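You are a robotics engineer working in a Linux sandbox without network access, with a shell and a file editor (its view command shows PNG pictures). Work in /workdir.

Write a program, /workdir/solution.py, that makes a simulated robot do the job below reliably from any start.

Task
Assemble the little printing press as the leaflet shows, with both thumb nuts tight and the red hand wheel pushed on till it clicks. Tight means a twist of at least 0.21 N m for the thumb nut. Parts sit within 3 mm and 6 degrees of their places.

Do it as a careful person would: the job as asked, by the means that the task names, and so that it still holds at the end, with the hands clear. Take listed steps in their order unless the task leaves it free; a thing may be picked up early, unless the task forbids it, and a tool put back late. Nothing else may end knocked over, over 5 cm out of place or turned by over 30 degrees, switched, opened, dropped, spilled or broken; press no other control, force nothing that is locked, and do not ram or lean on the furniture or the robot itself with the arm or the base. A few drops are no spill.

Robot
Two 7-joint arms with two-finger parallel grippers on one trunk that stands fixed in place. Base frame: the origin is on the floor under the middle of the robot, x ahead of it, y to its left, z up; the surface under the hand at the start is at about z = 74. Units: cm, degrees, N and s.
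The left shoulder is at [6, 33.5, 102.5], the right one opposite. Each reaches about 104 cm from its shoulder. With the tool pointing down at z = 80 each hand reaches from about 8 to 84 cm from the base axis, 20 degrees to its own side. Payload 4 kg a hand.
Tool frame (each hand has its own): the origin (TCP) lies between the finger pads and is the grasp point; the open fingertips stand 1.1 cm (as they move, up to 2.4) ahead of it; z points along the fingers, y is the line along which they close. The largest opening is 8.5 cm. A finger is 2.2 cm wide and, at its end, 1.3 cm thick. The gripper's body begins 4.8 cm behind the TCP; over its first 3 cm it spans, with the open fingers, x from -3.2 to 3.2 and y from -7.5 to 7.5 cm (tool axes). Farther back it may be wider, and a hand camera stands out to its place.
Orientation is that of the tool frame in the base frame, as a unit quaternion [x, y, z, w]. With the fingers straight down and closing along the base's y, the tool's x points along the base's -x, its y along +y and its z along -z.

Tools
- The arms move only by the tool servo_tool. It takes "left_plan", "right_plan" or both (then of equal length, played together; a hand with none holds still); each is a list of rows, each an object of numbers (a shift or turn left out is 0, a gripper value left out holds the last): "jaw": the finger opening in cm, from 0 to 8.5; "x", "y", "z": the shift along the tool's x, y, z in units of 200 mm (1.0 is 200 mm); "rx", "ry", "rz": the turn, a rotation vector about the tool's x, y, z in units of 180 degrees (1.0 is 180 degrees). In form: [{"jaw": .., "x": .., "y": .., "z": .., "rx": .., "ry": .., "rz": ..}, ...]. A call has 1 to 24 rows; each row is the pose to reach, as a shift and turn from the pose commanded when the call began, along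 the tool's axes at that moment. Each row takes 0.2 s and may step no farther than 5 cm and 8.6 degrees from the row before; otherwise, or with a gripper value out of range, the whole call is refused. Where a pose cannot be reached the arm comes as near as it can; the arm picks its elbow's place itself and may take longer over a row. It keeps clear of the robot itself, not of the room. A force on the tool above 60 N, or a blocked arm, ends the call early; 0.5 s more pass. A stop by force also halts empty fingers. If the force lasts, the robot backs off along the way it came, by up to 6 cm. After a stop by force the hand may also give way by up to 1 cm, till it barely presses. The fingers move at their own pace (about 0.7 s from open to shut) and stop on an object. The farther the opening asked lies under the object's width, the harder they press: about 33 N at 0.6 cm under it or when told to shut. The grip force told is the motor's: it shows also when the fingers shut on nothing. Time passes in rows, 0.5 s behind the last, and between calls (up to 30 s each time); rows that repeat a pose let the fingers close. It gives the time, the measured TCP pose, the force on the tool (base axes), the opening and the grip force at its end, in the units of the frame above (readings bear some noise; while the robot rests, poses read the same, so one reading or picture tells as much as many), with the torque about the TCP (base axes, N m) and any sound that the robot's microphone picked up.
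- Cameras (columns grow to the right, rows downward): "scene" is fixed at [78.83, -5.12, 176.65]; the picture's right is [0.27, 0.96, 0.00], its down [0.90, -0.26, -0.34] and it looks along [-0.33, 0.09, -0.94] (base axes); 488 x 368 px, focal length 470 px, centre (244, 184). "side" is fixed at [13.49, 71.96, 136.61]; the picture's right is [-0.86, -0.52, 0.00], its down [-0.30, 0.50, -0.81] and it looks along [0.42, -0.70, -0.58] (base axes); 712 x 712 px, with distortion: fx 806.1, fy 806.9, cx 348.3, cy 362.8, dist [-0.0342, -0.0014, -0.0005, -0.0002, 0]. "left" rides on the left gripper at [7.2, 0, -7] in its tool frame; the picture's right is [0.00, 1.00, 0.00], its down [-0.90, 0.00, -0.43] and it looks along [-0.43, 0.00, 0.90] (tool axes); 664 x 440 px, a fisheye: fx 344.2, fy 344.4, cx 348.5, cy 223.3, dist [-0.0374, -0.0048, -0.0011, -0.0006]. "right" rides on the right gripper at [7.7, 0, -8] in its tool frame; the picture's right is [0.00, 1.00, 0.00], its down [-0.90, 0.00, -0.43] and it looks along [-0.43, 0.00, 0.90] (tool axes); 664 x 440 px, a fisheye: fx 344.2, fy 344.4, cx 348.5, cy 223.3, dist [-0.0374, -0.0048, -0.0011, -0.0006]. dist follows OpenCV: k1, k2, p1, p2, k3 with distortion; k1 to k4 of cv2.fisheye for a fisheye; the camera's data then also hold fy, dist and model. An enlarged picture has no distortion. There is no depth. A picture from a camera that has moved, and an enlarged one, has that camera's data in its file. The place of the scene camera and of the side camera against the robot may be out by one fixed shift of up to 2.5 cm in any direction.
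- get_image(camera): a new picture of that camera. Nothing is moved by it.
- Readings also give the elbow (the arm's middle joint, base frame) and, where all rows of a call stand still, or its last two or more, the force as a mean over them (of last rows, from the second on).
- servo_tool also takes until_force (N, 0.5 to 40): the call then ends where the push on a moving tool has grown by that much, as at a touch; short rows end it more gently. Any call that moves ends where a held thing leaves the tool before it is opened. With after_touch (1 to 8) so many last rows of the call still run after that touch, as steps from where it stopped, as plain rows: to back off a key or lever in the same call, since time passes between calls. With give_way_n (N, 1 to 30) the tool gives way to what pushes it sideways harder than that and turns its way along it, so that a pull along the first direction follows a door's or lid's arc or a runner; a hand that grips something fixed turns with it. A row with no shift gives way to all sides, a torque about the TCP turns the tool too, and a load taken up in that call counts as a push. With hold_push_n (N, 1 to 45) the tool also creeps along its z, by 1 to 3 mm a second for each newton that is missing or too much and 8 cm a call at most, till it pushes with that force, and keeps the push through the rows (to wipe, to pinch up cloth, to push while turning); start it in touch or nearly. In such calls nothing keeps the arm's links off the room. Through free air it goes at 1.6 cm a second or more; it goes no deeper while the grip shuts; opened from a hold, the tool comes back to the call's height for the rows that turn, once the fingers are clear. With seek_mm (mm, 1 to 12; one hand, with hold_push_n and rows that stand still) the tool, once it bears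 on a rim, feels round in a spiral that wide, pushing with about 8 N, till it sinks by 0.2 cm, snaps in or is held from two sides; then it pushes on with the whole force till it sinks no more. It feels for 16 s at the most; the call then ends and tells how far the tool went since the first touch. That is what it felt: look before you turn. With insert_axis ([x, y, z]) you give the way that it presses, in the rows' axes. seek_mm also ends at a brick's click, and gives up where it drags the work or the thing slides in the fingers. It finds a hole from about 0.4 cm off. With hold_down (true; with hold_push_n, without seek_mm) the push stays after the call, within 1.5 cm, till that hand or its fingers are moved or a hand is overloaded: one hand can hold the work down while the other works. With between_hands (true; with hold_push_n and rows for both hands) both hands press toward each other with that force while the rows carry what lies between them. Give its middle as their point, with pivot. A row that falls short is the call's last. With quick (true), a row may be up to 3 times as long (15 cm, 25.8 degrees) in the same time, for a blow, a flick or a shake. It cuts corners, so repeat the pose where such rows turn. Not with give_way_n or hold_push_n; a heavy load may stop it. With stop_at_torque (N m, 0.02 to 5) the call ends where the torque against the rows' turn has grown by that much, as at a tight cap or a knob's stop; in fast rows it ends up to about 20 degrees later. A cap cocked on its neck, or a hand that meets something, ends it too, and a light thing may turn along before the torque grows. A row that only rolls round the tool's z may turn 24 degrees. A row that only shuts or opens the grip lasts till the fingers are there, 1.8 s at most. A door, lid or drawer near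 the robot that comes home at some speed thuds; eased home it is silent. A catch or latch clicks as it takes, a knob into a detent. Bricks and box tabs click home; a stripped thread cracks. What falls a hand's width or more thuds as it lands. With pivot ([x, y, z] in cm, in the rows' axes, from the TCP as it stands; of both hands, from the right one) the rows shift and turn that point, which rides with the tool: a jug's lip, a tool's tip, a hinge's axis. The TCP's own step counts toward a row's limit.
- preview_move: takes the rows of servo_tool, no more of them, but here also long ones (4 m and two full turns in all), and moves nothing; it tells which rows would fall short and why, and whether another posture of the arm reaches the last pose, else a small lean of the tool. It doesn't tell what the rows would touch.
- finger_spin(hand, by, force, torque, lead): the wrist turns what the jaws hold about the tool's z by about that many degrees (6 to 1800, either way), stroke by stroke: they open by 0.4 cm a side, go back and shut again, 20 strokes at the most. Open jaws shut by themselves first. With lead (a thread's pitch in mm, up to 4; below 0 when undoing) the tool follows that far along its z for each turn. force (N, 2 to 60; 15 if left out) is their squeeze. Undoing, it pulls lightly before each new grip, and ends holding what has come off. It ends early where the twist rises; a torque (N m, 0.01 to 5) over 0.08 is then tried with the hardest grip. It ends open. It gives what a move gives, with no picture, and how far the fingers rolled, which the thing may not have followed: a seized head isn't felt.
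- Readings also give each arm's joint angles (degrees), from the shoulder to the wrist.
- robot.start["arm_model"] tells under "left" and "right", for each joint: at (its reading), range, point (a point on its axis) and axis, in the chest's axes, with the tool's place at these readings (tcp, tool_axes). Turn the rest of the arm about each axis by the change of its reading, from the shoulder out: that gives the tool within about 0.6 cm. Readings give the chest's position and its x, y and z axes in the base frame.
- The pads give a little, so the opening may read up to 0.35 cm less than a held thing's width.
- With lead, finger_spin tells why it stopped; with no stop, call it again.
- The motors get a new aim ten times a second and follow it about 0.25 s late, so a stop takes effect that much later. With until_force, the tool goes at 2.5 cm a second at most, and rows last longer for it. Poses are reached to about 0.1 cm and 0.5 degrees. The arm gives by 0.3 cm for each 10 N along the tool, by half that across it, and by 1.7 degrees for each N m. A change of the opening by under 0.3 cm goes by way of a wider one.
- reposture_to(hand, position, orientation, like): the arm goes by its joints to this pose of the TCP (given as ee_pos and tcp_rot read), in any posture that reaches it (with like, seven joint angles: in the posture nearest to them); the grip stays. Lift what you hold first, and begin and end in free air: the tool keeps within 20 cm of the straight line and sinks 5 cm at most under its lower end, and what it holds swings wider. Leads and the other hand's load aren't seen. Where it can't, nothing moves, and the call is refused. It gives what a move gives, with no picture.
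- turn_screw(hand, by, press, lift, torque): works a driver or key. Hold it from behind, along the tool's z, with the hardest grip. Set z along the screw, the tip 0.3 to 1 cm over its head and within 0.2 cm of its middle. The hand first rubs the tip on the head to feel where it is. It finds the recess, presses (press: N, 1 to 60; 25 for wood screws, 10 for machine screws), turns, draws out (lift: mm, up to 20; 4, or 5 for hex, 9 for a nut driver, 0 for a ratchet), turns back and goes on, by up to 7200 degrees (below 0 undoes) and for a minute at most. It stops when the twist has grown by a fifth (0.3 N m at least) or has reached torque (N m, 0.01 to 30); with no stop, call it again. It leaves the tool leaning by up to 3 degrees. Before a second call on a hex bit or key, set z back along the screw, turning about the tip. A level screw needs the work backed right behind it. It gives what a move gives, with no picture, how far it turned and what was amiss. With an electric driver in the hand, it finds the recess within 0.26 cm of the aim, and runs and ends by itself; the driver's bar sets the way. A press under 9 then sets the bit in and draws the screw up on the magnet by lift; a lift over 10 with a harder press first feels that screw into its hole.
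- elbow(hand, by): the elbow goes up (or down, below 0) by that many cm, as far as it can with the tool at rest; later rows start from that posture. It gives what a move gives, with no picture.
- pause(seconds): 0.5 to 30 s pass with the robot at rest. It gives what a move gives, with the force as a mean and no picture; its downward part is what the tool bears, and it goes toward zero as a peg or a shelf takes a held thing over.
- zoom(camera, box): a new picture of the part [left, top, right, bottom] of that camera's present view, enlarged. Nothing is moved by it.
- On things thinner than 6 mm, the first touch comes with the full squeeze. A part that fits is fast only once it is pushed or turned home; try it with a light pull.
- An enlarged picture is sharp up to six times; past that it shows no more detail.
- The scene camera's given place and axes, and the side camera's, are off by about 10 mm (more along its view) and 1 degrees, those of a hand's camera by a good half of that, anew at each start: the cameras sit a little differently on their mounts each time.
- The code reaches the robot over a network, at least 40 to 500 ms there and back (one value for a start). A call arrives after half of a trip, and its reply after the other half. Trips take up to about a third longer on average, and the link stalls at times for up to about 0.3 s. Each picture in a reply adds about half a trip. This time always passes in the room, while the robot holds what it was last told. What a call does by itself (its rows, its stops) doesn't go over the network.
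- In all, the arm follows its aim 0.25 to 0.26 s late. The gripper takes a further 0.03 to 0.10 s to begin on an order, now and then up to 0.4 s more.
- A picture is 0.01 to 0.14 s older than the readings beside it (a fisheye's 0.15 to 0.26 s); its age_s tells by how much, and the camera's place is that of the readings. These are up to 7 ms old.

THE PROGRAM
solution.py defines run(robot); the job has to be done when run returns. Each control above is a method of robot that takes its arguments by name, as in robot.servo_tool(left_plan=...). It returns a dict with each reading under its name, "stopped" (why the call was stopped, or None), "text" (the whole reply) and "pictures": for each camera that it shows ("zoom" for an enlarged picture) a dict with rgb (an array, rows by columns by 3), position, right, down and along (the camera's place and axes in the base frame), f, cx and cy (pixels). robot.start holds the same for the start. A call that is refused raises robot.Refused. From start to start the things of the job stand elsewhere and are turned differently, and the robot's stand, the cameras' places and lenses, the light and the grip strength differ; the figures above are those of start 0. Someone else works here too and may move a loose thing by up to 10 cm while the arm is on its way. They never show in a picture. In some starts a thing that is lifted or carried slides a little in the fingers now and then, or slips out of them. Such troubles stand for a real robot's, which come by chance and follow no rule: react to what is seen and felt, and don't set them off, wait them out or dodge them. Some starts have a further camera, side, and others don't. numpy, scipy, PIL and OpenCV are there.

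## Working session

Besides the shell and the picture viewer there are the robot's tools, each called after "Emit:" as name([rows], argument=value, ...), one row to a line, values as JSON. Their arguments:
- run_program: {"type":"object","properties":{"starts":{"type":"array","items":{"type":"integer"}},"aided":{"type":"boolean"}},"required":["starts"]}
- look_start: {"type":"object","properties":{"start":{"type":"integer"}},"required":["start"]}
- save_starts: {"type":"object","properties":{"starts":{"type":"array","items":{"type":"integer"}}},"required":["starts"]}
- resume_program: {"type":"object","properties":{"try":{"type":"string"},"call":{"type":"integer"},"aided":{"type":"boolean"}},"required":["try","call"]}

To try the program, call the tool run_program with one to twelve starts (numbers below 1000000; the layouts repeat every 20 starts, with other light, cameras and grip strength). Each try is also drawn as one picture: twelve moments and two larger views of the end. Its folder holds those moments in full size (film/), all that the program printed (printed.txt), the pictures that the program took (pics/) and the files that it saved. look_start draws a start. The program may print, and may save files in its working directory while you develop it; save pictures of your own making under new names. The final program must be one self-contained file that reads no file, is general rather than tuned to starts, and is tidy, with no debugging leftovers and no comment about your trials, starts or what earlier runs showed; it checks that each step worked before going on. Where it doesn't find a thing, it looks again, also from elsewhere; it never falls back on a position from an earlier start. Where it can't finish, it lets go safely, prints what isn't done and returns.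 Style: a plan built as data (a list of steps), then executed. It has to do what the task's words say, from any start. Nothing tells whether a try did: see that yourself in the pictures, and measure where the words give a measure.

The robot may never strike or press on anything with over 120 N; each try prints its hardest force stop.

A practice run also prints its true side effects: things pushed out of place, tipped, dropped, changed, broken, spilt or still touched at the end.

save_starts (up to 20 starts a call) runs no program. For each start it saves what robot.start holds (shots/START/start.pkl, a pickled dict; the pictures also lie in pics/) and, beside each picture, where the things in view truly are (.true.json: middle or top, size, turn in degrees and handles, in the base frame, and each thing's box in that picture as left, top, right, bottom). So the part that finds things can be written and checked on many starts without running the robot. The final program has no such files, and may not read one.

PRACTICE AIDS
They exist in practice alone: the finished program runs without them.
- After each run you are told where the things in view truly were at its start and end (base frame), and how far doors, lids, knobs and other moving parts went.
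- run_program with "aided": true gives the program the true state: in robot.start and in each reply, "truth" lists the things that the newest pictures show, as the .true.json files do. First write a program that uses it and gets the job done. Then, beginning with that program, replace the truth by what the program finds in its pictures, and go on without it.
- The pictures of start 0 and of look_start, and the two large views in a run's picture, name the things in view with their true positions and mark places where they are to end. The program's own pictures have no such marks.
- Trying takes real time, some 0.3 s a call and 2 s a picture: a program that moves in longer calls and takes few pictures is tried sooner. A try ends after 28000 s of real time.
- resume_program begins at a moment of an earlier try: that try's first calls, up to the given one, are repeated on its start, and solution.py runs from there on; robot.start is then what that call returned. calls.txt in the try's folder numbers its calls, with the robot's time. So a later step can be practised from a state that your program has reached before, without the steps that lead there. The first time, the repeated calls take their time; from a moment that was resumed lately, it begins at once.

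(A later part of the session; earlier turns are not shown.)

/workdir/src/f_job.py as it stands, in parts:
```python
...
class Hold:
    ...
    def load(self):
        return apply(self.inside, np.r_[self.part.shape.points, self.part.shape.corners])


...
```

```bash
cd /workdir; cat > /tmp/a.py <<'E'
import pickle
st,log=pickle.load(open('runs/011_start127/log.pkl','rb'))
print(log[543][2]['text'])
print(log[543][1])
for i in range(543,560):
    n,k,r=log[i]
    print(i+1,n,r.get('right_torque'),r.get('right_joint angles',[0])[-1], r.get('right_finger_gap'), r.get('right_grip_force'))
E
python /tmp/a.py | cut -c1-1500; ls runs/006_start0 runs/007_start0 runs/008_start0 runs/009_start0; cat dev/exp3.py | head -80
```

```text
t: 1154.5
left_ee_pos: [33.98, 47.97, 111.95]
left_tcp_rot: [1.0, -0.001, 0.001, -0.002]
left_ft_force: [-0.9, 0.7, 0.1]
left_torque: [0.02, -0.01, -0.01]
left_finger_gap: 3.09
left_grip_force: 0.0
left_joint angles: [-4.1, -0.4, 24.2, 93.4, 0.2, 86.8, 28.4]
left_elbow: [5.99, 33.43, 144.62]
right_ee_pos: [39.38, -2.99, 88.53]
right_tcp_rot: [0.778, 0.628, -0.004, 0.0]
right_ft_force: [-0.5, 0.1, 0.3]
right_torque: [-0.17, -0.08, -0.1]
right_finger_gap: 2.83
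right_grip_force: 32.5
right_joint angles: [0.3, 61.3, -85.2, 97.8, 61.5, 82.2, -17.1]
right_elbow: [42.49, -33.73, 123.31]
right joints allow a turn about the tool's z of: [270.0, -200.0]
chest position: [-0.02, 0.0, 102.48]
chest axes: [[1.0, 0.0, 0.0], [0.0, 1.0, 0.0], [0.0, 0.0, 1.0]]
stopped in row 16 (right hand): the torque grew by the amount asked; the commanded pose is now the measured one
{'right_plan': [{'rz': 0.04722222222222222, 'z': 0.00014756944444444445}, {'rz': 0.09444444444444444, 'z': 0.0002951388888888889}, {'rz': 0.14166666666666666, 'z': 0.0004427083333333333}, {'rz': 0.18888888888888888, 'z': 0.0005902777777777778}, {'rz': 0.2361111111111111, 'z': 0.0007378472222222222}, {'rz': 0.2833333333333333, 'z': 0.0008854166666666666}, {'rz': 0.33055555555555555, 'z': 0.001032986111111111}, {'rz': 0.37777777777777777, 'z': 0.0011805555555555556}, {'rz': 0.425, 'z': 0.0013281249999999999}, {'rz': 0.4722222222222222, 'z': 0.0014756944444444444}, {'rz': 0.5194444444444445, 'z': 0.001623263888888889}, {'rz': 0.5666666666666667, 'z': 0.0017708333333333332}, {'rz': 0.6138888888888889, 'z': 0.001918402777777778}, {'rz': 0.6611111111111111, 'z': 0.002065972222222222}, {'rz': 0.7083333333333334, 'z': 0.0022135416666666666}, {'rz': 0.7555555555555555, 'z': 0.002361111111111111}, {'rz': 0.8027777777777778, 'z': 0.0025086805555555557}, {'rz': 0.85, 'z': 0.0026562499999999998}, {'rz': 0.8972222222222223, 'z': 0.0028038194444444447}, {'rz': 0.9444444444444444, 'z': 0.002951388888888889}, {'rz': 0.9916666666666667, 'z': 0.0030989583333333333}, {'rz': 1.038888888888889, 'z': 0.003246527777777778}, {'rz': 1.086111111111111, 'z': 0.003394097222222222}, {'rz': 1.1333333333333333, 'z': 0.0035416666666666665}], 'stop_at_torque': 0.15}
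544 servo_tool [-0.17, -0.08, -0.1] -17.1 2.83 32.5
545 servo_tool [0.06, -0.03, 0.14] -18.2 2.74 32.7
546 servo_tool [0.03, 0.04, 0.18] -19.9 2.74 32.4
547 servo_tool [0.05, -0.1, 0.12] -21.7 2.74 32.7
548 servo_tool [-0.05, -0.04, 0.21] -23.4 2.74 32.2
549 servo_tool [-0.01, 0.06, 0.27] -25.0 2.74 32.6
550 servo_tool [-0.09, -0.05, 0.29] -26.6 2.74 32.9
551 servo_tool [0.09, 0.03, 0.26] -28.4 2.74 32.6
552 servo_tool [-0.15, -0.09, 0.38] -30.2 2.74 32.6
553 servo_tool [0.01, -0.01, 0.02] -30.7 4.15 0.0
554 servo_tool [-0.03, 0.0, 0.02] 104.5 4.15 0.1
555 servo_tool [0.07, 0.12, -0.11] 104.2 2.91 32.1
556 servo_tool [0.03, 0.03, -0.39] 94.7 2.77 32.9
557 servo_tool [0.07, 0.05, 0.36] 94.0 2.77 33.0
558 servo_tool [-0.09, -0.12, 0.42] 92.2 2.81 32.7
559 servo_tool [0.03, -0.05, 0.01] 91.4 4.2 0.0
560 servo_tool [0.0, 0.04, 0.0] 92.8 4.2 0.1
runs/006_start0:
bear1.pkl
bear1.png
bear1_z0.pkl
bear1_z0.png
bear2.pkl
bear2.png
bear2_z0.pkl
bear2_z0.png
bed0.pkl
bed0.png
bed0_z0.pkl
bed0_z0.png
bed1.pkl
bed1.png
bed1_z0.pkl
bed1_z0.png
bed2.pkl
bed2.png
bed2_z0.pkl
bed2_z0.png
calls.txt
f00.pkl
f00.png
f00_z0.pkl
f00_z0.png
f00_z1.pkl
f00_z1.png
f00_z2.pkl
f00_z2.png
f01.pkl
f01.png
f01_z0.pkl
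f01_z0.png
f01_z1.pkl
f01_z1.png
f01_z2.pkl
f01_z2.png
f02.pkl
f02.png
f02_z0.pkl
f02_z0.png
f02_z1.pkl
f02_z1.png
f02_z2.pkl
f02_z2.png
f03.pkl
f03.png
f03_z0.pkl
f03_z0.png
f03_z1.pkl
f03_z1.png
f03_z2.pkl
f03_z2.png
f04.pkl
f04.png
f04_z0.pkl
f04_z0.png
f04_z1.pkl
f04_z1.png
f04_z2.pkl
f04_z2.png
f05.pkl
f05.png
f05_z0.pkl
f05_z0.png
f05_z1.pkl
f05_z1.png
f05_z2.pkl
f05_z2.png
f06.pkl
f06.png
f06_z0.pkl
f06_z0.png
f06_z1.pkl
f06_z1.png
f06_z2.pkl
f06_z2.png
f07.pkl
f07.png
f07_z0.pkl
f07_z0.png
f07_z1.pkl
f07_z1.png
f07_z2.pkl
f07_z2.png
f08.pkl
f08.png
f08_z0.pkl
f08_z0.png
f08_z1.pkl
f08_z1.png
f08_z2.pkl
f08_z2.png
f09.pkl
f09.png
f09_z0.pkl
f09_z0.png
f09_z1.pkl
f09_z1.png
f09_z2.pkl
f09_z2.png
f10.pkl
f10.png
f10_z0.pkl
f10_z0.png
f10_z1.pkl
f10_z1.png
f10_z2.pkl
f10_z2.png
f11.pkl
f11.png
f11_z0.pkl
f11_z0.png
f11_z1.pkl
f11_z1.png
f11_z2.pkl
f11_z2.png
f12.pkl
f12.png
f12_z0.pkl
f12_z0.png
f12_z1.pkl
f12_z1.png
f12_z2.pkl
f12_z2.png
fern0.pkl
fern0.png
fern0_z0.pkl
fern0_z0.png
fern1.pkl
fern1.png
fern1_z0.pkl
fern1_z0.png
fern2.pkl
fern2.png
fern2_z0.pkl
fern2_z0.png
film
film.png
g00.pkl
g00.png
g00_z0.pkl
g00_z0.png
g01.pkl
g01.png
g01_z0.pkl
g01_z0.png
g02.pkl
g02.png
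g02_z0.pkl
g02_z0.png
g03.pkl
g03.png
g03_z0.pkl
g03_z0.png
g04.pkl
g04.png
g04_z0.pkl
g04_z0.png
nut0.pkl
nut0.png
nut0_z0.pkl
nut0_z0.png
nut1.pkl
nut1.png
nut1_z0.pkl
nut1_z0.png
nut2.pkl
nut2.png
nut2_z0.pkl
nut2_z0.png
nut3.pkl
nut3.png
nut3_z0.pkl
nut3_z0.png
nutb1.pkl
nutb1.png
nutb1_z0.pkl
nutb1_z0.png
nutb2.pkl
nutb2.png
nutb2_z0.pkl
nutb2_z0.png
pics
plate0.pkl
plate0.png
plate0_z0.pkl
plate0_z0.png
plate1.pkl
plate1.png
plate1_z0.pkl
plate1_z0.png
plate2.pkl
plate2.png
plate2_z0.pkl
plate2_z0.png
plate3.pkl
plate3.png
plate3_z0.pkl
plate3_z0.png
printed.txt
rub0.pkl
rub0.png
rub0_z0.pkl
rub0_z0.png
rub1.pkl
rub1.png
rub1_z0.pkl
rub1_z0.png
rub2.pkl
rub2.png
rub2_z0.pkl
rub2_z0.png
rub3.pkl
rub3.png
rub3_z0.pkl
rub3_z0.png
solution.py
steel0.pkl
steel0.png
steel0_z0.pkl
steel0_z0.png
steel1.pkl
steel1.png
steel1_z0.pkl
steel1_z0.png
steel2.pkl
steel2.png
steel2_z0.pkl
steel2_z0.png
wheel0.pkl
wheel0.png
wheel0_z0.pkl
wheel0_z0.png
wheel1.pkl
wheel1.png
wheel1_z0.pkl
wheel1_z0.png
wheel2.pkl
wheel2.png
wheel2_z0.pkl
wheel2_z0.png
wheel3.pkl
wheel3.png
wheel3_z0.pkl
wheel3_z0.png

runs/007_start0:
b1_held.pkl
b1_held.png
b1_held_z0.pkl
b1_held_z0.png
b1_oth.pkl
b1_oth.png
b1_oth2.pkl
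b1_oth2.png
b1_oth2_z0.pkl
b1_oth2_z0.png
b1_oth_z0.pkl
b1_oth_z0.png
b1_over.pkl
b1_over.png
b1_over_z0.pkl
b1_over_z0.png
b1_pre.pkl
b1_pre.png
b1_pre_z0.pkl
b1_pre_z0.png
b2_held.pkl
b2_held.png
b2_held_z0.pkl
b2_held_z0.png
b2_oth.pkl
b2_oth.png
b2_oth2.pkl
b2_oth2.png
b2_oth2_z0.pkl
b2_oth2_z0.png
b2_oth_z0.pkl
b2_oth_z0.png
b2_over.pkl
b2_over.png
b2_over_z0.pkl
b2_over_z0.png
b2_pre.pkl
b2_pre.png
b2_pre_z0.pkl
b2_pre_z0.png
bed_held.pkl
bed_held.png
bed_held_z0.pkl
bed_held_z0.png
bed_oth.pkl
bed_oth.png
bed_oth2.pkl
bed_oth2.png
bed_oth2_z0.pkl
bed_oth2_z0.png
bed_oth_z0.pkl
bed_oth_z0.png
bed_over.pkl
bed_over.png
bed_over_z0.pkl
bed_over_z0.png
bed_pre.pkl
bed_pre.png
bed_pre_z0.pkl
bed_pre_z0.png
calls.txt
fern_held.pkl
fern_held.png
fern_held_z0.pkl
fern_held_z0.png
fern_over.pkl
fern_over.png
fern_over_z0.pkl
fern_over_z0.png
fern_pre.pkl
fern_pre.png
fern_pre_z0.pkl
fern_pre_z0.png
film
film.png
pics
plate_held.pkl
plate_held.png
plate_held_z0.pkl
plate_held_z0.png
plate_oth.pkl
plate_oth.png
plate_oth2.pkl
plate_oth2.png
plate_oth2_z0.pkl
plate_oth2_z0.png
plate_oth_z0.pkl
plate_oth_z0.png
plate_over.pkl
plate_over.png
plate_over_z0.pkl
plate_over_z0.png
plate_pre.pkl
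plate_pre.png
plate_pre_z0.pkl
plate_pre_z0.png
printed.txt
rub_held.pkl
rub_held.png
rub_held_z0.pkl
rub_held_z0.png
rub_oth.pkl
rub_oth.png
rub_oth2.pkl
rub_oth2.png
rub_oth2_z0.pkl
rub_oth2_z0.png
rub_oth_z0.pkl
rub_oth_z0.png
rub_over.pkl
rub_over.png
rub_over_z0.pkl
rub_over_z0.png
rub_pre.pkl
rub_pre.png
rub_pre_z0.pkl
rub_pre_z0.png
solution.py
steel_held.pkl
steel_held.png
steel_held_z0.pkl
steel_held_z0.png
steel_oth.pkl
steel_oth.png
steel_oth2.pkl
steel_oth2.png
steel_oth2_z0.pkl
steel_oth2_z0.png
steel_oth_z0.pkl
steel_oth_z0.png
steel_over.pkl
steel_over.png
steel_over_z0.pkl
steel_over_z0.png
steel_pre.pkl
steel_pre.png
steel_pre_z0.pkl
steel_pre_z0.png

runs/008_start0:
calls.txt
film
film.png
nut_held.pkl
nut_held.png
nut_held_z0.pkl
nut_held_z0.png
nut_oth.pkl
nut_oth.png
nut_oth0.pkl
nut_oth0.png
nut_oth0_z0.pkl
nut_oth0_z0.png
nut_oth1.pkl
nut_oth1.png
nut_oth1_z0.pkl
nut_oth1_z0.png
nut_oth2.pkl
nut_oth2.png
nut_oth2_z0.pkl
nut_oth2_z0.png
nut_oth_z0.pkl
nut_oth_z0.png
nut_over.pkl
nut_over.png
nut_over_z0.pkl
nut_over_z0.png
pics
printed.txt
solution.py

runs/009_start0:
calls.txt
film
film.png
pics
printed.txt
solution.py
wheel_held.pkl
wheel_held.png
wheel_held_z0.pkl
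wheel_held_z0.png
wheel_oth.pkl
wheel_oth.png
wheel_oth10.pkl
wheel_oth10.png
wheel_oth10_z0.pkl
wheel_oth10_z0.png
wheel_oth14.pkl
wheel_oth14.png
wheel_oth14_z0.pkl
wheel_oth14_z0.png
wheel_oth18.pkl
wheel_oth18.png
wheel_oth18_z0.pkl
wheel_oth18_z0.png
wheel_oth22.pkl
wheel_oth22.png
wheel_oth22_z0.pkl
wheel_oth22_z0.png
wheel_oth26.pkl
wheel_oth26.png
wheel_oth26_z0.pkl
wheel_oth26_z0.png
wheel_oth30.pkl
wheel_oth30.png
wheel_oth30_z0.pkl
wheel_oth30_z0.png
wheel_oth6.pkl
wheel_oth6.png
wheel_oth6_z0.pkl
wheel_oth6_z0.png
wheel_oth_z0.pkl
wheel_oth_z0.png
wheel_over.pkl
wheel_over.png
wheel_over_z0.pkl
wheel_over_z0.png
wheel_pre.pkl
wheel_pre.png
wheel_pre_z0.pkl
wheel_pre_z0.png
def short(r): return '\n'.join(l for l in r['text'].split('\n') if not l.startswith(('left','chest','right_elbow','truth','right_j','right j')))
def run(robot):
    first=pickle.load(open('/workdir/shots/0/start.pkl','rb'))
    L,R=arms(robot,first)
    L.pred=L.q
    Q=Rx(4.4)*Rz(-91.2)*DOWN; p=np.array([44.99,-39.82,74.92])+Rx(4.4).apply([0,0,-.15+tip(2.9)])
    R.go(np.r_[p[:2],95],Q,jaw=4.4); fine(R,p+[0,0,2],Q); R.go(p,Q,step=.3,until_force=4); fine(R,p,Q); R.jaw(0); rep(R,'shut'); err=Q.inv().apply(R.p-p); print(err)
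    R.go(p+[0,0,4]); R.go(np.r_[p[:2],97])
    Q=Rz(-200)*DOWN; p=F0+[-4.2,-2,12.35+.7+tip(2.9)]+Q.apply([err[0],0,0])
    R.go(np.r_[p[:2],97],Q); R.go(R.p,Rz(-155-R.q[6])*Q); Q=R.R; print(R.q)
    Q=Rz(np.degrees(np.arctan2(*(-Q.as_matrix()[1::-1,0]))))*DOWN; p=F0+[-4.2,-2,12.35+.7+tip(2.9)]+Q.apply([err[0],0,0])
    fine(R,p+[0,0,.6],Q); rep(R,'above')
    R.go(p-[0,0,1.5],Q,step=.08,until_force=4); rep(R,'touch'); print(R.p-p)
    def roll(a,dz,n,**kw):
        rows=[{'rz':a*k/n/180,'z':dz*k/n/20} for k in range(1,n+1)]
        q0=R.q[6]; r=R.call('servo_tool',right_plan=rows,**kw); rep(R,f'roll{R.q[6]-q0:.0f}'); print('   ',R.q); return r
    sgn=1
    for i in range(10):
        r=roll(300,.104,20,stop_at_torque=.15)
        if r['stopped']: break
        R.jaw(4.); roll(-300,0,13); R.jaw(0); rep(R,'shut')
    R.call('pause',seconds=1); print(short(R.last))
    for i in range(8):
        r=roll(2,0,2); R.call('pause',seconds=.5); rep(R,'   p')
        if abs(R.T[2])>.33: break
    R.jaw(4.); rep(R,'open'); R.go(R.p+[0,0,8])
    Q=Rz(-180)*DOWN; p=np.array([44.61-.9,-24.96,77.93+1.2])
    R.go(np.r_[p[:2],97],Q,jaw=7.5); fine(R,p+[0,0,5],Q); snap(robot,R,'wheel_pre',[(p-[0,0,1],130)]); R.go(p,Q,step=.4,until_force=5); fine(R,p,Q); R.jaw(0); rep(R,'shut'); err=R.p-p
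    R.go(R.p+[0,0,4],step=1); snap(robot,R,'wheel_held',[(R.p-[0,0,1],130)]); R.go(np.r_[p[:2],97])
    p=F0+[-8.2,0,7.57+1.2]+err*[1,0,1]
    R.go(np.r_[p[:2]-[2.6,0],97],Q); fine(R,p-[2.6,0,0],Q); rep(R,'front'); snap(robot,R,'wheel_over',[(R.p-[0,0,1],130)]); snap(robot,L,'wheel_oth',[(R.p-[0,0,1],70)])
    for f in (6,10,14,18,22,26,30):
        r=R.go(p+[.5,0,0],Q,step=.1,until_force=f); print(f,R.p-p); print(short(r))
        snap(robot,L,f'wheel_oth{f}',[(R.p-[0,0,1],70)])
        if 'click' in r['text']: break
    R.jaw(7.5); R.go(R.p+[0,0,10])
```

```bash
cd /workdir; cat dev/exp2.py | cut -c1-260; cut -c1-420 runs/008_start0/printed.txt | tail -60; cat runs/008_start0/calls.txt | tail -22 | cut -c1-200
```

```text
def short(r): return '\n'.join(l for l in r['text'].split('\n') if not l.startswith(('left','chest','right_elbow','truth')))
def run(robot):
    first=pickle.load(open('/workdir/shots/0/start.pkl','rb'))
    L,R=arms(robot,first)
    L.pred=L.q
    R.go([50,-20,97],Rz(-90)*DOWN); rep(R,'t0')
    def raw(rows,tag):
        p0=R.p; R0=R.R; r=R.call('servo_tool',right_plan=rows); print(tag,round(r['t'],1),np.round(R0.inv().apply(R.p-p0),2),np.round((R0.inv()*R.R).as_rotvec(degrees=True),2))
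    for i in range(3): raw([{'x':0}]*3,'hold')
    for d in (.05,.05,.05,-.05,-.05,-.05,-.1,.1,.2,-.2): raw([{'x':d/20}],f'x{d}')
    for d in (.05,.05,.05,-.05,-.05,-.05,-.1,.1,.2,-.2): raw([{'y':d/20}],f'y{d}')
    for d in (1,1,1,-1,-1,-1): raw([{'z':d/20*k/5} for k in range(1,6)],f'z{d}'); raw([{'x':0}]*3,'  hold')
    Q=Rx(4.4)*Rz(-91.2)*DOWN; p=np.array([44.99,-39.82,74.92])+Rx(4.4).apply([0,0,-.15+tip(2.9)])
    R.go(np.r_[p[:2],90],Q,jaw=4.4); fine(R,p+[0,0,2],Q); R.go(p,Q,step=.3,until_force=4); fine(R,p,Q); R.jaw(0); rep(R,'shut'); err=Q.inv().apply(R.p-p); print(err)
    R.go(p+[0,0,4]); snap(robot,R,'nut_held',[(R.p-[0,0,2],70)]); R.go(np.r_[p[:2],97])
    Q=Rz(-200)*DOWN; p=F0+[-4.2,-2,12.35+.7+tip(2.9)]+Q.apply([err[0],0,0])
    R.go(np.r_[p[:2],97],Q); fine(R,p+[0,0,.6],Q); rep(R,'above'); snap(robot,R,'nut_over',[(R.p-[0,0,2],70)])
    R.go(p-[0,0,1.5],Q,step=.08,until_force=4); rep(R,'touch'); print(R.p-p)
    snap(robot,L,'nut_oth',[(R.p-[0,0,2.5],50)])
    for i in range(5):
        r=R.call('finger_spin',hand='right',by=1080,lead=1.25,torque=0.3); print(short(r))
        snap(robot,L,f'nut_oth{i}',[(R.p-[0,0,2.5],50)])
        if r['stopped']: break
y0.2 417.0 [ 0.09  0.22 -0.02] [ 0.16 -0.   -0.  ]
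y-0.2 418.0 [-0.09 -0.12  0.11] [-0.16  0.    0.  ]
z1 419.9 [0.07 0.03 0.94] [ 0.16 -0.   -0.  ]
  hold 421.4 [-0.01  0.01 -0.01] [-0.16  0.    0.  ]
z1 423.3 [-0.1   0.02  0.92] [ 0.16 -0.   -0.  ]
  hold 424.8 [ 0.03  0.01 -0.02] [-0.16  0.    0.  ]
z1 426.6 [ 0.06 -0.06  1.06] [ 0.16 -0.16 -0.  ]
  hold 428.1 [-0.    0.01 -0.01] [-0.16  0.16  0.  ]
z-1 430.1 [-0.01  0.04 -0.89] [0. 0. 0.]
  hold 431.5 [-0.   -0.01 -0.  ] [0. 0. 0.]
z-1 433.4 [-0.01  0.01 -1.03] [0. 0. 0.]
  hold 434.9 [ 0.01 -0.01  0.01] [0. 0. 0.]
z-1 436.9 [ 0.06 -0.11 -0.99] [0. 0. 0.]
  hold 438.3 [-0.02 -0.    0.04] [0. 0. 0.]
shut       452.6 right [44.97, -39.97, 77.19] F [0.4 0.  1. ] T [0.03 0.01 0.04] gap 2.87 33.3  
[ 0.02417004 -0.02051068 -0.05982358]
nut_held [ 44.87 -39.93  80.94] [ 7.819 -0.045 -8.067] [-37.   37.8 -33.9 112.7  25.8  38.4  76.9] [ 0.  0.  0.  0.  0. -0. -0.]
above      466.4 right [46.04, -1.99, 90.55] F [-0.2 -0.3 -0.7] T [-0.04  0.04  0.  ] gap 2.8 32.8  
nut_over [46.04 -1.99 90.56] [ 7.625 -0.097 -8.05 ] [ 26.5  35.4 -18.2  86.1  12.1  60.3 -67.7] [ 0. -0.  0.  0.  0. -0. -0.]
stopped: stopped in row 17 (right hand): the force on the tool changed by as much as was asked; the commanded pose now lies on the row's line, as far along as the tool got
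touch      473.4 right [46.09, -2.01, 89.38] F [ 0.8 -0.1  0.2] T [-0.08 -0.07 -0.04] gap 2.8 32.6 stopped in row 17 (right hand): the force on the tool changed by as much as was asked; the commanded pose now lies on the row's line, as far along as the tool got [('stopped in row 17 (right hand)', "the force on the tool changed by as much as was asked; the commanded pose now lies on the row's line, as far along as the
[ 0.06728759 -0.00173336 -0.63499403]
nut_oth [50.28 20.34 98.3 ] [ 7.276 -0.106 -6.968] [  5.5  25.5  16.7  97.1 -43.2  71.8 -61. ] [0. 0. 0. 0. 0. 0. 0.]
t: 538.2
right_ee_pos: [45.96, -1.96, 89.16]
right_tcp_rot: [-0.174, 0.985, 0.003, 0.007]
right_ft_force: [0.6, -0.3, 0.2]
right_mean force: [-0.13, 0.0, 0.16]
right_torque: [0.02, 0.0, -0.01]
right_finger_gap: 4.22
right_grip_force: 0.1
right_joint angles: [61.5, 38.3, 39.4, 89.7, -26.9, 60.9, -175.2]
fingers rolled: 860.0
strokes: 6
nut_oth0 [50.28 20.34 98.3 ] [ 7.276 -0.116 -6.968] [  5.4  25.5  16.7  97.1 -43.2  71.8 -61. ] [-0.  0.  0.  0.  0.  0.  0.]
t: 600.7
right_ee_pos: [46.0, -1.95, 89.02]
right_tcp_rot: [-0.085, 0.996, -0.003, 0.006]
right_ft_force: [0.3, -0.2, 0.0]
right_mean force: [-0.22, -0.12, -0.01]
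right_torque: [0.03, 0.03, 0.03]
right_finger_gap: 4.22
right_grip_force: 0.1
right_joint angles: [70.7, 44.7, 57.7, 89.6, -39.5, 67.5, -175.6]
fingers rolled: 730.0
strokes: 5
nut_oth1 [50.27 20.34 98.3 ] [ 7.276 -0.106 -6.968] [  5.4  25.5  16.6  97.1 -43.1  71.8 -61. ] [-0.  0. -0.  0.  0.  0.  0.]
t: 668.4
right_ee_pos: [45.93, -1.99, 88.91]
right_tcp_rot: [1.0, 0.01, 0.008, -0.003]
right_ft_force: [0.6, -0.5, -0.4]
right_mean force: [-0.12, -0.06, -0.12]
right_torque: [0.02, 0.02, -0.01]
right_finger_gap: 4.22
right_grip_force: 0.2
right_joint angles: [40.5, 34.4, 4.1, 89.1, -2.5, 55.7, -34.5]
fingers rolled: 608.0
strokes: 6
stopped: the twist at the wrist rose to the torque asked for
nut_oth2 [50.28 20.34 98.3 ] [ 7.276 -0.116 -6.968] [  5.4  25.5  16.6  97.1 -43.1  71.8 -61. ] [-0.  0. -0.  0.  0.  0.  0.]
309 463.7 s servo_tool
310 465.0 s servo_tool
311 466.4 s servo_tool
312 467.9 s pause
313 468.3 s get_image
314 468.9 s zoom
315 473.4 s servo_tool
316 474.9 s pause
317 475.3 s get_image
318 475.9 s zoom
319 538.2 s finger_spin
320 539.5 s pause
321 539.9 s get_image
322 540.5 s zoom
323 600.7 s finger_spin
324 602.0 s pause
325 602.4 s get_image
326 603.0 s zoom
327 668.4 s finger_spin
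328 669.8 s pause
329 670.2 s get_image
330 670.8 s zoom
```

```bash
cd /workdir; cut -c1-220 runs/009_start0/printed.txt | grep -v "^    \[" | head -90
```

```text
shut       404.2 right [45.07, -40.01, 77.07] F [ 0.5  0.5 -0.9] T [-0.01 -0.02  0.  ] gap 2.91 32.2  
[-0.02281335  0.08049542  0.05675399]
[  34.5   30.2   -5.2   80.8    2.9   68.9 -145.7]
above      418.5 right [46.02, -1.96, 90.6] F [ 0.1  0.  -0.1] T [-0.04  0.04 -0.02] gap 2.88 32.9  
stopped: stopped in row 20 (right hand): the force on the tool changed by as much as was asked; the commanded pose now lies on the row's line, as far along as the tool got
touch      423.7 right [46.01, -1.94, 89.22] F [-0.3  0.6 -0.4] T [-0.02 -0.02  0.  ] gap 2.8 33.2 stopped in row 20 (right hand): the force on the tool changed by as much as was asked; the commanded pose now lies on the
[ 0.00386679  0.03802655 -0.79499403]
roll-30    427.1 right [46.0, -1.96, 89.2] F [ 1.   0.4 -1.9] T [ 0.11  0.02 -0.01] gap 2.75 33.2  
roll197    433.3 right [46.11, -2.02, 89.16] F [-0.7  0.3  0.1] T [ 0.01 -0.02  0.  ] gap 3.99 0.1  
shut       434.8 right [46.02, -2.0, 89.21] F [-2.6 -0.3  0.4] T [-0.04  0.03 -0.01] gap 2.94 32.6  
roll-197   440.4 right [45.99, -1.97, 89.11] F [ 0.2 -0.2 -0.3] T [0.02 0.02 0.01] gap 2.94 32.4  
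roll196    447.1 right [45.94, -2.05, 89.08] F [ 0.3 -0.8 -0.8] T [-0.02  0.04  0.01] gap 4.09 0.0  
shut       448.4 right [45.99, -1.96, 89.17] F [3.1 1.7 1. ] T [ 0.04 -0.05 -0.02] gap 2.97 32.7  
roll-196   453.8 right [45.98, -1.98, 89.04] F [2.4 1.8 1.5] T [-0.04 -0.08 -0.02] gap 2.97 32.6  
roll196    461.4 right [45.95, -2.02, 88.92] F [-0.4 -0.2  0.8] T [-0.02  0.01  0.  ] gap 4.03 0.1  
shut       463.0 right [45.98, -2.01, 88.94] F [ 0.6  0.2 -0.1] T [ 0.02 -0.04 -0.03] gap 2.73 32.4  
roll-196   468.5 right [45.99, -1.98, 88.86] F [3.4 0.9 0.5] T [-0.01 -0.02  0.03] gap 2.73 33.1  
roll196    476.1 right [45.93, -1.99, 88.86] F [-1.2  0.2  0.2] T [-0.01 -0.04 -0.01] gap 4.01 0.1  
shut       477.4 right [45.98, -1.98, 88.91] F [2.5 0.9 1.1] T [-0.01 -0.04  0.03] gap 2.97 32.8  
roll-196   483.7 right [45.98, -1.96, 88.79] F [-2.3  0.1  0.1] T [ 0.01  0.02 -0.04] gap 2.97 32.3  
roll196    490.5 right [45.91, -2.02, 88.71] F [ 0.7 -0.3  1. ] T [ 0.01  0.04 -0.02] gap 4.02 0.1  
shut       491.9 right [45.96, -2.0, 88.71] F [ 2.6  0.5 -0.1] T [ 0.02 -0.05  0.02] gap 2.98 33.0  
roll-196   497.3 right [45.99, -1.98, 88.62] F [ 4.7 -0.2  0.2] T [-0.09 -0.06  0.01] gap 2.98 32.6  
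roll196    504.9 right [46.0, -2.01, 88.64] F [ 0.2  0.8 -0.3] T [0.03 0.01 0.  ] gap 4.07 0.1  
shut       506.3 right [45.98, -2.02, 88.68] F [-1.1 -0.3  1. ] T [-0.02  0.04  0.03] gap 2.79 32.5  
roll-197   511.7 right [45.99, -1.98, 88.58] F [3.  2.2 0. ] T [-0.05  0.04  0.  ] gap 2.75 32.6  
roll196    519.2 right [46.0, -1.97, 88.57] F [ 0.3 -0.2 -0.4] T [-0.03 -0.01 -0.02] gap 4.0 0.1  
shut       520.5 right [45.99, -1.99, 88.6] F [ 0.3 -0.4  3.2] T [-0.03  0.06  0.01] gap 2.97 33.4  
roll-179   525.5 right [45.99, -1.96, 88.48] F [ 0.  -1.1  0.8] T [ 0.05  0.   -0.04] gap 2.94 33.1 stopped in row 20 (right hand): the torque grew by the amount asked; the commanded pose is now the measured one [('stopp
t: 527.3
right_ee_pos: [45.98, -1.96, 88.48]
right_tcp_rot: [-0.07, 0.998, 0.002, 0.001]
right_ft_force: [0.6, 0.6, 0.7]
right_mean force: [0.89, 0.1, 0.09]
right_torque: [-0.18, 0.05, 0.16]
right_finger_gap: 2.87
right_grip_force: 32.5
roll-2     528.6 right [45.98, -1.96, 88.48] F [ 0.7 -0.5  0.6] T [-0.2   0.06  0.33] gap 2.87 32.5  
   p       530.0 right [45.98, -1.96, 88.48] F [ 0.9  0.  -1. ] T [-0.14 -0.01  0.31] gap 2.87 33.2  
roll-2     532.1 right [45.99, -1.96, 88.48] F [-0.5  3.5 -3.6] T [-0.12  0.03  0.32] gap 2.87 32.5  
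   p       533.5 right [45.99, -1.96, 88.48] F [-1.5  3.  -0.9] T [-0.04  0.05  0.1 ] gap 2.87 32.8  
roll-2     534.8 right [45.99, -1.96, 88.48] F [-0.8 -0.3 -0.2] T [ 0.05 -0.06  0.35] gap 2.87 32.5  
   p       536.2 right [45.99, -1.96, 88.48] F [-0.6 -0.3 -0.4] T [ 0.13 -0.08  0.16] gap 2.87 32.6  
roll-2     537.5 right [45.99, -1.97, 88.48] F [ 1.3  1.9 -0.5] T [ 0.04 -0.04  0.45] gap 2.87 33.2  
   p       538.8 right [45.99, -1.97, 88.48] F [ 1.2  1.5 -0.1] T [ 0.23 -0.14  0.12] gap 2.87 32.5  
roll-1     540.1 right [45.97, -1.98, 88.48] F [ 0.3  2.6 -0.2] T [0.01 0.03 0.37] gap 2.9 32.9  
   p       541.6 right [45.97, -1.98, 88.48] F [-0.2  3.1  0.5] T [ 0.2  -0.12  0.11] gap 2.9 32.6  
roll-2     543.0 right [45.96, -1.98, 88.49] F [0.9 0.4 0.8] T [ 0.04 -0.04  0.49] gap 2.9 32.4  
   p       544.4 right [45.96, -1.98, 88.49] F [-0.2 -0.3  0.3] T [ 0.09 -0.04  0.17] gap 2.9 33.0  
roll-2     545.6 right [45.95, -1.98, 88.5] F [-0.6 -0.4 -1.5] T [-0.04  0.02  0.39] gap 2.9 33.1  
   p       547.0 right [45.96, -1.98, 88.5] F [-0.2 -0.7 -4.4] T [-0.02  0.04  0.32] gap 2.97 32.9  
roll-2     548.4 right [45.99, -1.98, 88.51] F [-2.4 -0.5 -2.1] T [0.02 0.01 0.36] gap 2.97 32.9  
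   p       549.8 right [45.99, -1.98, 88.51] F [-2.  -0.3 -3.1] T [ 0.19 -0.05  0.19] gap 2.97 33.1  
open       551.9 right [46.04, -2.0, 88.56] F [ 0.6 -1.  -0.2] T [ 0.   -0.01 -0.03] gap 4.05 0.0  
UNREACHABLE right [46.04 -2.   96.56] -2.5873161421772295 [  77.   62.  100.   82.  -63.  102. -178.]
wheel_pre [ 43.67 -24.99  84.02] [ 7.646 -0.137 -8.066] [ 51.2  37.2  57.4 116.5 -41.8  49.4  30. ] [ 0.  0.  0.  0. -0. -0. -0.]
shut       575.6 right [43.73, -24.99, 79.14] F [ 0.4 -0.2 -0.9] T [ 0.   -0.01 -0.01] gap 5.8 32.9  
wheel_held [ 43.73 -24.86  83.14] [ 7.67  -0.148 -8.05 ] [ 49.8  37.9  55.6 116.9 -43.1  48.3  31. ] [-0. -0. -1.  0.  0. -0. -1.]
front      589.8 right [39.3, -0.06, 83.4] F [ 0.8 -0.4 -0.9] T [0.01 0.01 0.02] gap 5.8 33.3  
wheel_over [ 3.93e+01 -7.00e-02  8.34e+01] [ 7.647 -0.153 -8.06 ] [ 79.2  47.   57.8 100.7 -46.2  59.5  -4.3] [-0. -0. -0.  0. -0. -0. -0.]
wheel_oth [50.28 20.34 98.3 ] [ 7.244 -0.094 -6.975] [  5.4  25.5  16.7  97.1 -43.2  71.8 -61. ] [-0.  0.  0.  0.  0.  0.  0.]
stopped: stopped in row 13 (right hand): the force on the tool changed by as much as was asked; the commanded pose now lies on the row's line, as far along as the tool got
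6 [0.16 0.04 0.04]
t: 603.6
right_ee_pos: [42.18, 0.04, 83.42]
right_tcp_rot: [1.0, -0.002, -0.001, -0.001]
right_ft_force: [-0.2, 0.2, 0.5]
right_torque: [-0.02, -0.05, -0.09]
right_finger_gap: 5.8
right_grip_force: 32.4
heard: snap
stopped in row 13 (right hand): the force on the tool changed by as much as was asked; the commanded pose now lies on the row's line, as far along as the tool got
wheel_oth6 [50.27 20.34 98.3 ] [ 7.244 -0.094 -6.975] [  5.4  25.5  16.7  97.1 -43.2  71.8 -61. ] [-0.  0.  0.  0.  0.  0.  0.]
10 [0.18 0.03 0.03]
t: 607.9
right_ee_pos: [42.2, 0.03, 83.41]
right_tcp_rot: [1.0, 0.0, -0.002, 0.0]
right_ft_force: [-8.2, -2.8, 3.9]
right_torque: [-0.05, -0.07, -0.36]
right_finger_gap: 5.8
right_grip_force: 33.3
wheel_oth10 [50.25 20.34 98.31] [ 7.244 -0.094 -6.975] [  5.4  25.5  16.7  97.1 -43.2  71.8 -61. ] [-0.  0.  0.  0.  0.  0.  0.]
14 [ 0.21  0.04 -0.01]
t: 612.3
right_ee_pos: [42.23, 0.04, 83.37]
right_tcp_rot: [1.0, 0.001, -0.002, 0.001]
right_ft_force: [-10.1, -1.1, 4.5]
right_torque: [-0.04, 0.0, -0.35]
right_finger_gap: 5.8
right_grip_force: 33.0
```

```bash
cd /workdir; for s in 120 124 129; do echo == $s; grep -B4 -A6 "left the tool\|left its\|SETBACK" runs/011_start$s/notes.txt | cut -c1-260 | grep -v "outlook\|parked\|stroke" | head -42; done
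```

```text
== 120
#272 650s grasp right [66 -5.91 78.06] 22.91 14.34 2.06 True
#279 665s again [-0 0.02 -0.12] 0.72
#282 671s shut [0.09 -0.1 0.01] 2.11 [-0.1 0.3 -0.2]
#285 674s in hand [-0.14 -0 2.58] moved [-0.05 -0 0] [-0.17 -1.58 -0.02] 0.65 2.11
#287 681s SETBACK the right arm was stopped: stopped in row 15 (right hand): the held thing left the tool; the commanded pose is now the measured one
--
#639 1358s SETBACK the thumb nut does not come tight
#649 1376s examined thumb nut [46.05 -2.06 87.03] [46.03 -2 87.03] -5.69 1.31 0.84 [43.8 49.7 -39.1 53.9 43.7 93.8 -121.7]
#649 1376s grasps 672 [0.11 0.11 0.11 0.11 0.11 0.11 0.11 0.11] [0 0 0 0 0 0 0 0]
#649 1376s grasp left [46.05 -1.96 89.15] 84.31 1.31 2.9 True
#653 1402s again [-0.01 -0 -0.02] 0.74
#656 1408s shut [-0.04 0.03 -0.04] 2.87 [-2.1 0.6 0.4]
#657 1410s SETBACK the left arm was stopped: stopped in row 3 (left hand): the force on the tool changed by as much as was asked; the commanded pose now lies on the row's line, as far along as the tool got
#660 1414s SETBACK the left arm was stopped: stopped in row 2 (left hand): the held thing left the tool; the commanded pose is now the measured one
#686 1474s examined thumb nut [44.04 -8.68 75.93] [45.34 -7.94 74.46] -60.63 2.33 0.23 [36.6 39.2 -34.3 102.1 44.1 60 -139.2]
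--
#776 1772s examined thumb nut [47.94 -15.58 75.93] [45.73 -16.88 73.99] -11.4 99.06 0.1 [28 38.2 2.8 88.4 3.5 56.1 -117.5]
#786 1813s examined thumb nut [42.84 2.42 75.93] [45 2.76 74.94] -4.11 96.08 0.25 [58.4 60.6 4.1 45.4 5.8 88.9 -146.7]
#797 1857s examined thumb nut [66.84 -14.68 75.93] [68.84 -13.35 77.28] -179.65 80.31 0.16 [36.3 56.1 -1.8 59.3 20.8 63.6 -91.6]
#797 1857s SETBACK the thumb nut is not to be seen
#807 1904s examined thumb nut [47.94 -15.58 75.93] [45.91 -16.97 75.73] -1.17 65.61 0.14 [40.3 24.9 1.5 121.6 29.7 35.5 -108.7]
#815 1944s examined thumb nut [35.04 -54.28 75.93] [34.09 -52.78 76.51] -96.87 87.59 0.17 [-29.4 15.1 6.3 131.1 4.5 31.1 -58.3]
--
#895 2203s examined thumb nut [47.94 -15.58 75.93] [45.75 -16.77 75.62] 1.37 70.01 0.1 [19.8 29.8 -14.8 106.4 15.7 41.5 -43.9]
#903 2243s examined thumb nut [65.94 -51.58 75.93] [66.79 -52.42 76] -91.58 82.25 0.16 [-33.2 50.5 -20.6 66.3 15.9 61.3 13.2]
#912 2282s examined thumb nut [47.64 -43.48 75.93] [46.92 -41.57 76.51] -14.12 91.14 0.07 [-22.1 19.9 -15.5 133.2 16.2 10.9 -7.3]
#912 2282s SETBACK the thumb nut is not to be seen
#921 2328s examined thumb nut [47.94 -15.58 75.93] [45.83 -16.85 75.84] 151.27 103.41 0.1 [25.6 29.2 -6.1 106.4 8.3 40.3 -36.9]
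#930 2369s examined thumb nut [66.24 -52.18 75.93] [66.26 -52.32 74.96] 98.15 100.01 0.15 [-29.5 49.6 -11.1 65.8 7.5 60.8 19.3]
--
#1012 2629s examined thumb nut [47.94 -15.28 75.93] [45.77 -16.48 75.61] -8.29 69.14 0.1 [17.3 30.8 -18.6 105.6 18.5 42.1 -46.7]
#1022 2671s examined thumb nut [65.94 -51.88 75.93] [64.32 -52.29 75.11] 88 98.99 0.15 [-35.3 50.9 -24.2 66.5 19.1 61.7 11.3]
#1031 2713s examined thumb nut [41.04 -46.78 75.93] [42.47 -48.57 76.85] 62.08 92.38 0.03 [-62.1 25.6 -45.1 124.6 22.6 36.2 46.8]
#1031 2713s SETBACK the thumb nut is not to be seen
#1042 2762s examined thumb nut [47.94 -15.28 75.93] [45.76 -16.94 75.6] -3.31 68.99 0.13 [1.6 34.2 -29.4 100.7 20.9 51.2 4.4]
#1050 2800s examined thumb nut [40.74 -1.48 75.93] [43.06 -1.69 74.95] -170.32 89.23 0.1 [28.2 31 -27.5 107.5 22.3 41.6 -23.5]
--
#1132 3061s examined thumb nut [47.94 -15.58 75.93] [45.76 -16.93 75.52] -1.13 69.22 0.14 [16.6 30.7 -18.9 105.4 18.1 42.7 -45.5]
#1140 3099s examined thumb nut [40.74 -1.48 75.93] [42.7 0.16 76.55] 174.55 64.2 0.16 [62.2 24.4 -4.5 123.5 38 30.1 -99.1]
#1148 3139s examined thumb nut [52.74 -31.48 75.93] [51 -29.58 74.66] -1.78 2.75 0.04 [-13.7 33.3 -22 99.4 15.4 51.1 -15]
#1148 3139s SETBACK the thumb nut is not to be seen
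#1157 3184s examined thumb nut [47.94 -15.58 75.93] [45.49 -16.57 75.51] 173.68 99.2 0.12 [18.4 30.7 -16.8 105.8 17.2 41.6 -45.3]
== 124
#506 924s SETBACK the thumb nut does not come tight
#517 942s examined thumb nut [44.41 1.92 87.08] [44.37 2.01 86.92] -1.51 1.78 0.8 [45.1 53.8 -26.5 43.4 29.6 101.2 -150.2]
#517 942s grasps 672 [0.15 0.15 0.15 0.15 0.15 0.15 0.15 0.15] [0 0 0 0 0 0 0 0]
#517 942s grasp left [44.38 2.07 89.03] 88.49 1.78 2.9 True
#521 969s again [-0.01 0 -0.01] 0.82
#524 974s shut [-0.02 -0.03 0.05] 3.01 [-2.1 -0.7 -0.1]
#525 975s SETBACK the left arm was stopped: stopped in row 3 (left hand): the force on the tool changed by as much as was asked; the commanded pose now lies on the row's line, as far along as the tool got
#527 978s SETBACK the left arm was stopped: stopped in row 1 (left hand): the held thing left the tool; the commanded pose is now the measured one
#553 1030s examined thumb nut [48.09 -17.7 75.96] [48.09 -17.7 75.5] 26.3 0.54 0.82 [5.4 39.9 -30.3 88 26.5 61.7 -134.1]
--
the right tool went since the first touch: [-0.12, 0.04, 0.09]
chest position: [0.0, -0.01, 102.47]
chest axes: [[1.0, 0.0, 0.0001], [0.0, 1.0, 0.0], [-0.0001, 0.0, 1.0]]
#579 1103s fed 0 1.58 [0 0 1.58] [0.4 1 4.7] None
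#580 1104s SETBACK the thumb nut caught on its way in
#584 1107s in hand [-0.19 -0.02 1.51] moved [-0.2 -0.02 -0.53] [-0.03 -0.06 -0] 0.49 2.99
#584 1107s refit [0.02 0.01 0] 0 0.66
#589 1112s entry [0.06 -0.01 0.28] 0.16 [20 42.1 -39.3 83.2 28.5 64.6 -95]
#590 1113s fed 4 2.04 [0.05 -0.02 2.04] [0.2 -0.8 1.1] None
#591 1114s fed 8 2.03 [0.05 -0.01 2.03] [-0.1 -0.4 0.2] None
#592 1132s t: 1131.7
--
the right tool went since the first touch: [-0.03, -0.23, -0.11]
chest position: [0.0, -0.01, 102.47]
chest axes: [[1.0, 0.0, 0.0001], [0.0, 1.0, 0.0], [-0.0001, 0.0, 1.0]]
#594 1151s fed 0 2.09 [0 0 2.09] [0.5 1.6 8.6] None
#595 1151s SETBACK the thumb nut caught on its way in
#599 1163s laid [52.23 2.03 75.47] [0.04 0.03 -0.04]
#612 1173s examined thumb nut [52.23 2.03 75.47] [52.41 1.89 75.51] 0.69 1.7 0.83 [49.8 58.1 -14 50.6 24.7 85.4 -138.1]
#612 1173s grasps 146 [0.14 0.14 0.14 0.14 1.14 1.14 1.14 1.14] [0 0 0 0 0 0 0 2]
#612 1173s grasp right [52.45 1.84 77.63] -179.31 1.7 2.9 True
#621 1188s again [-0 0 0] 0.88
#624 1193s shut [-0.05 -0.01 -0.03] 2.87 [0.7 -0.8 0]
--
the right tool went since the first touch: [-0.07, 0.38, 0.05]
chest position: [-0.01, -0.01, 102.47]
chest axes: [[1.0, 0.0, 0.0002], [0.0, 1.0, 0.0], [-0.0002, 0.0, 1.0]]
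#644 1245s fed 0 1.71 [0 0 1.71] [-3.8 -2.3 9] None
#645 1246s SETBACK the thumb nut caught on its way in
#650 1251s in hand [-0.11 -0.01 1.62] moved [-0.15 0 -0.52] [-0.01 0.88 -0.03] 0.54 2.79
#650 1251s refit [0.01 0.02 0] 0.04 0.66
#658 1258s entry [0.01 0.06 0.4] 0.26 [22.3 42 -34.9 80.6 23.7 66.3 -60.3]
== 129
#351 778s grasps 527 [0.03 0.03 0.03 0.03 0.03 0.03 0.03 0.03] [0 0 0 0 0 0 0 0]
#351 778s grasp right [40.7 -32.81 77.7] 31.26 0.31 2.9 True
#355 796s again [-0.01 0 -0] 0.66
#358 801s shut [-0.01 -0.05 -0.1] 0.01 [0.2 -0.4 -0.6]
#360 804s SETBACK the fingers did not close on the thumb nut
#370 843s examined thumb nut [40.73 -32.76 75.94] [40.93 -34.53 75.95] 83.82 99.58 0.14 [26.7 44 31.7 84.5 -13.2 72.2 -142.7]
#380 892s examined thumb nut [50.93 41.64 75.94] [51.12 41.53 75.47] 6.44 0.6 0.82 [11.5 31.7 31.9 102.1 -20 52.7 28.8]
#380 892s grasps 441 [0.05 0.05 0.05 0.05 0.55 0.55 0.55 0.55] [0 0 0 0 1 1 1 1]
#380 892s grasp left [51.13 41.51 77.59] 6.44 0.6 2.9 True
#386 916s again [0 -0 -0.01] 0.89
--
#506 1064s SETBACK the thumb nut does not come tight
#516 1080s examined thumb nut [49.41 7.02 87.05] [49.35 7.03 87.07] 7.79 0.83 0.82 [34.1 43.7 -36 66.7 39.6 85.9 -122.8]
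#516 1080s grasps 672 [0.07 0.07 0.07 0.07 0.07 0.07 0.07 0.07] [0 0 0 0 0 0 0 0]
#516 1080s grasp left [49.36 7.06 89.18] 97.79 0.83 2.9 True
#523 1107s again [0 0 -0.01] 0.68
#526 1112s shut [0.05 -0.01 0] 3.01 [2.4 -1.1 0.2]
#527 1114s SETBACK the left arm was stopped: stopped in row 3 (left hand): the force on the tool changed by as much as was asked; the commanded pose now lies on the row's line, as far along as the tool got
#530 1118s SETBACK the left arm was stopped: stopped in row 2 (left hand): the held thing left the tool; the commanded pose is now the measured one
#553 1169s examined thumb nut [47.33 -31.26 75.94] [47.3 -31.17 75.5] 2.01 1.87 0.82 [-9.7 23.8 -26.4 115.3 21.3 46.5 -120]
--
#563 1200s shut [-0.03 -0.02 -0.07] 2.89 [-0.2 0.9 -0.1]
#566 1203s in hand [-0.05 0.03 2.17] moved [-0.09 0.03 -0.01] [0.03 1.28 -0.01] 0.84 2.89
#570 1208s in hand [-0.05 0.04 2.19] moved [0 0.01 0.01] [0.07 0.57 -0] 0.89 2.89
#570 1208s refit [-0.01 0.01 -0] -0.02 0.18
#570 1208s SETBACK the press frame is not where it was
#573 1212s in hand [-0.05 0.04 2.2] moved [-0 0 0.01] [0.07 0.2 -0.02] 0.89 2.89
#573 1212s refit [-0.01 -0 -0] -0.02 0.19
#573 1212s SETBACK the press frame is not where it was
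#577 1224s laid [59.27 -1.1 75.47] [0.13 -0.16 -0.03]
#588 1236s examined thumb nut [59.27 -1.1 75.47] [59.24 -1.1 75.53] 29.34 1.47 0.81 [20.9 67.8 -57.4 41.8 56.6 94.9 35.1]
#588 1236s grasps 277 [0.12 0.12 0.12 0.12 0.62 1.12 1.12 1.12] [0 0 0 0 1 0 0 0]
#588 1236s grasp right [59.19 -1.13 77.65] 29.34 1.47 2.9 True
#593 1253s again [0.01 -0.02 -0.04] 0.89
#596 1258s shut [0.03 0.04 -0.07] 3.03 [0.2 0.3 -0.3]
#599 1261s in hand [-0.04 0.03 2.18] moved [-0 0.03 -0] [0.03 2.2 0.02] 0.9 3.03
#603 1266s in hand [-0.05 0.04 2.18] moved [-0.01 0.01 0] [-0.16 -0.14 0.03] 0.89 3.03
#603 1266s refit [-0.02 0.01 -0] 0.02 0.17
#603 1266s SETBACK the press frame is not where it was
#607 1277s laid [59.19 -1.13 75.49] [0.05 -0.18 -0.01]
```

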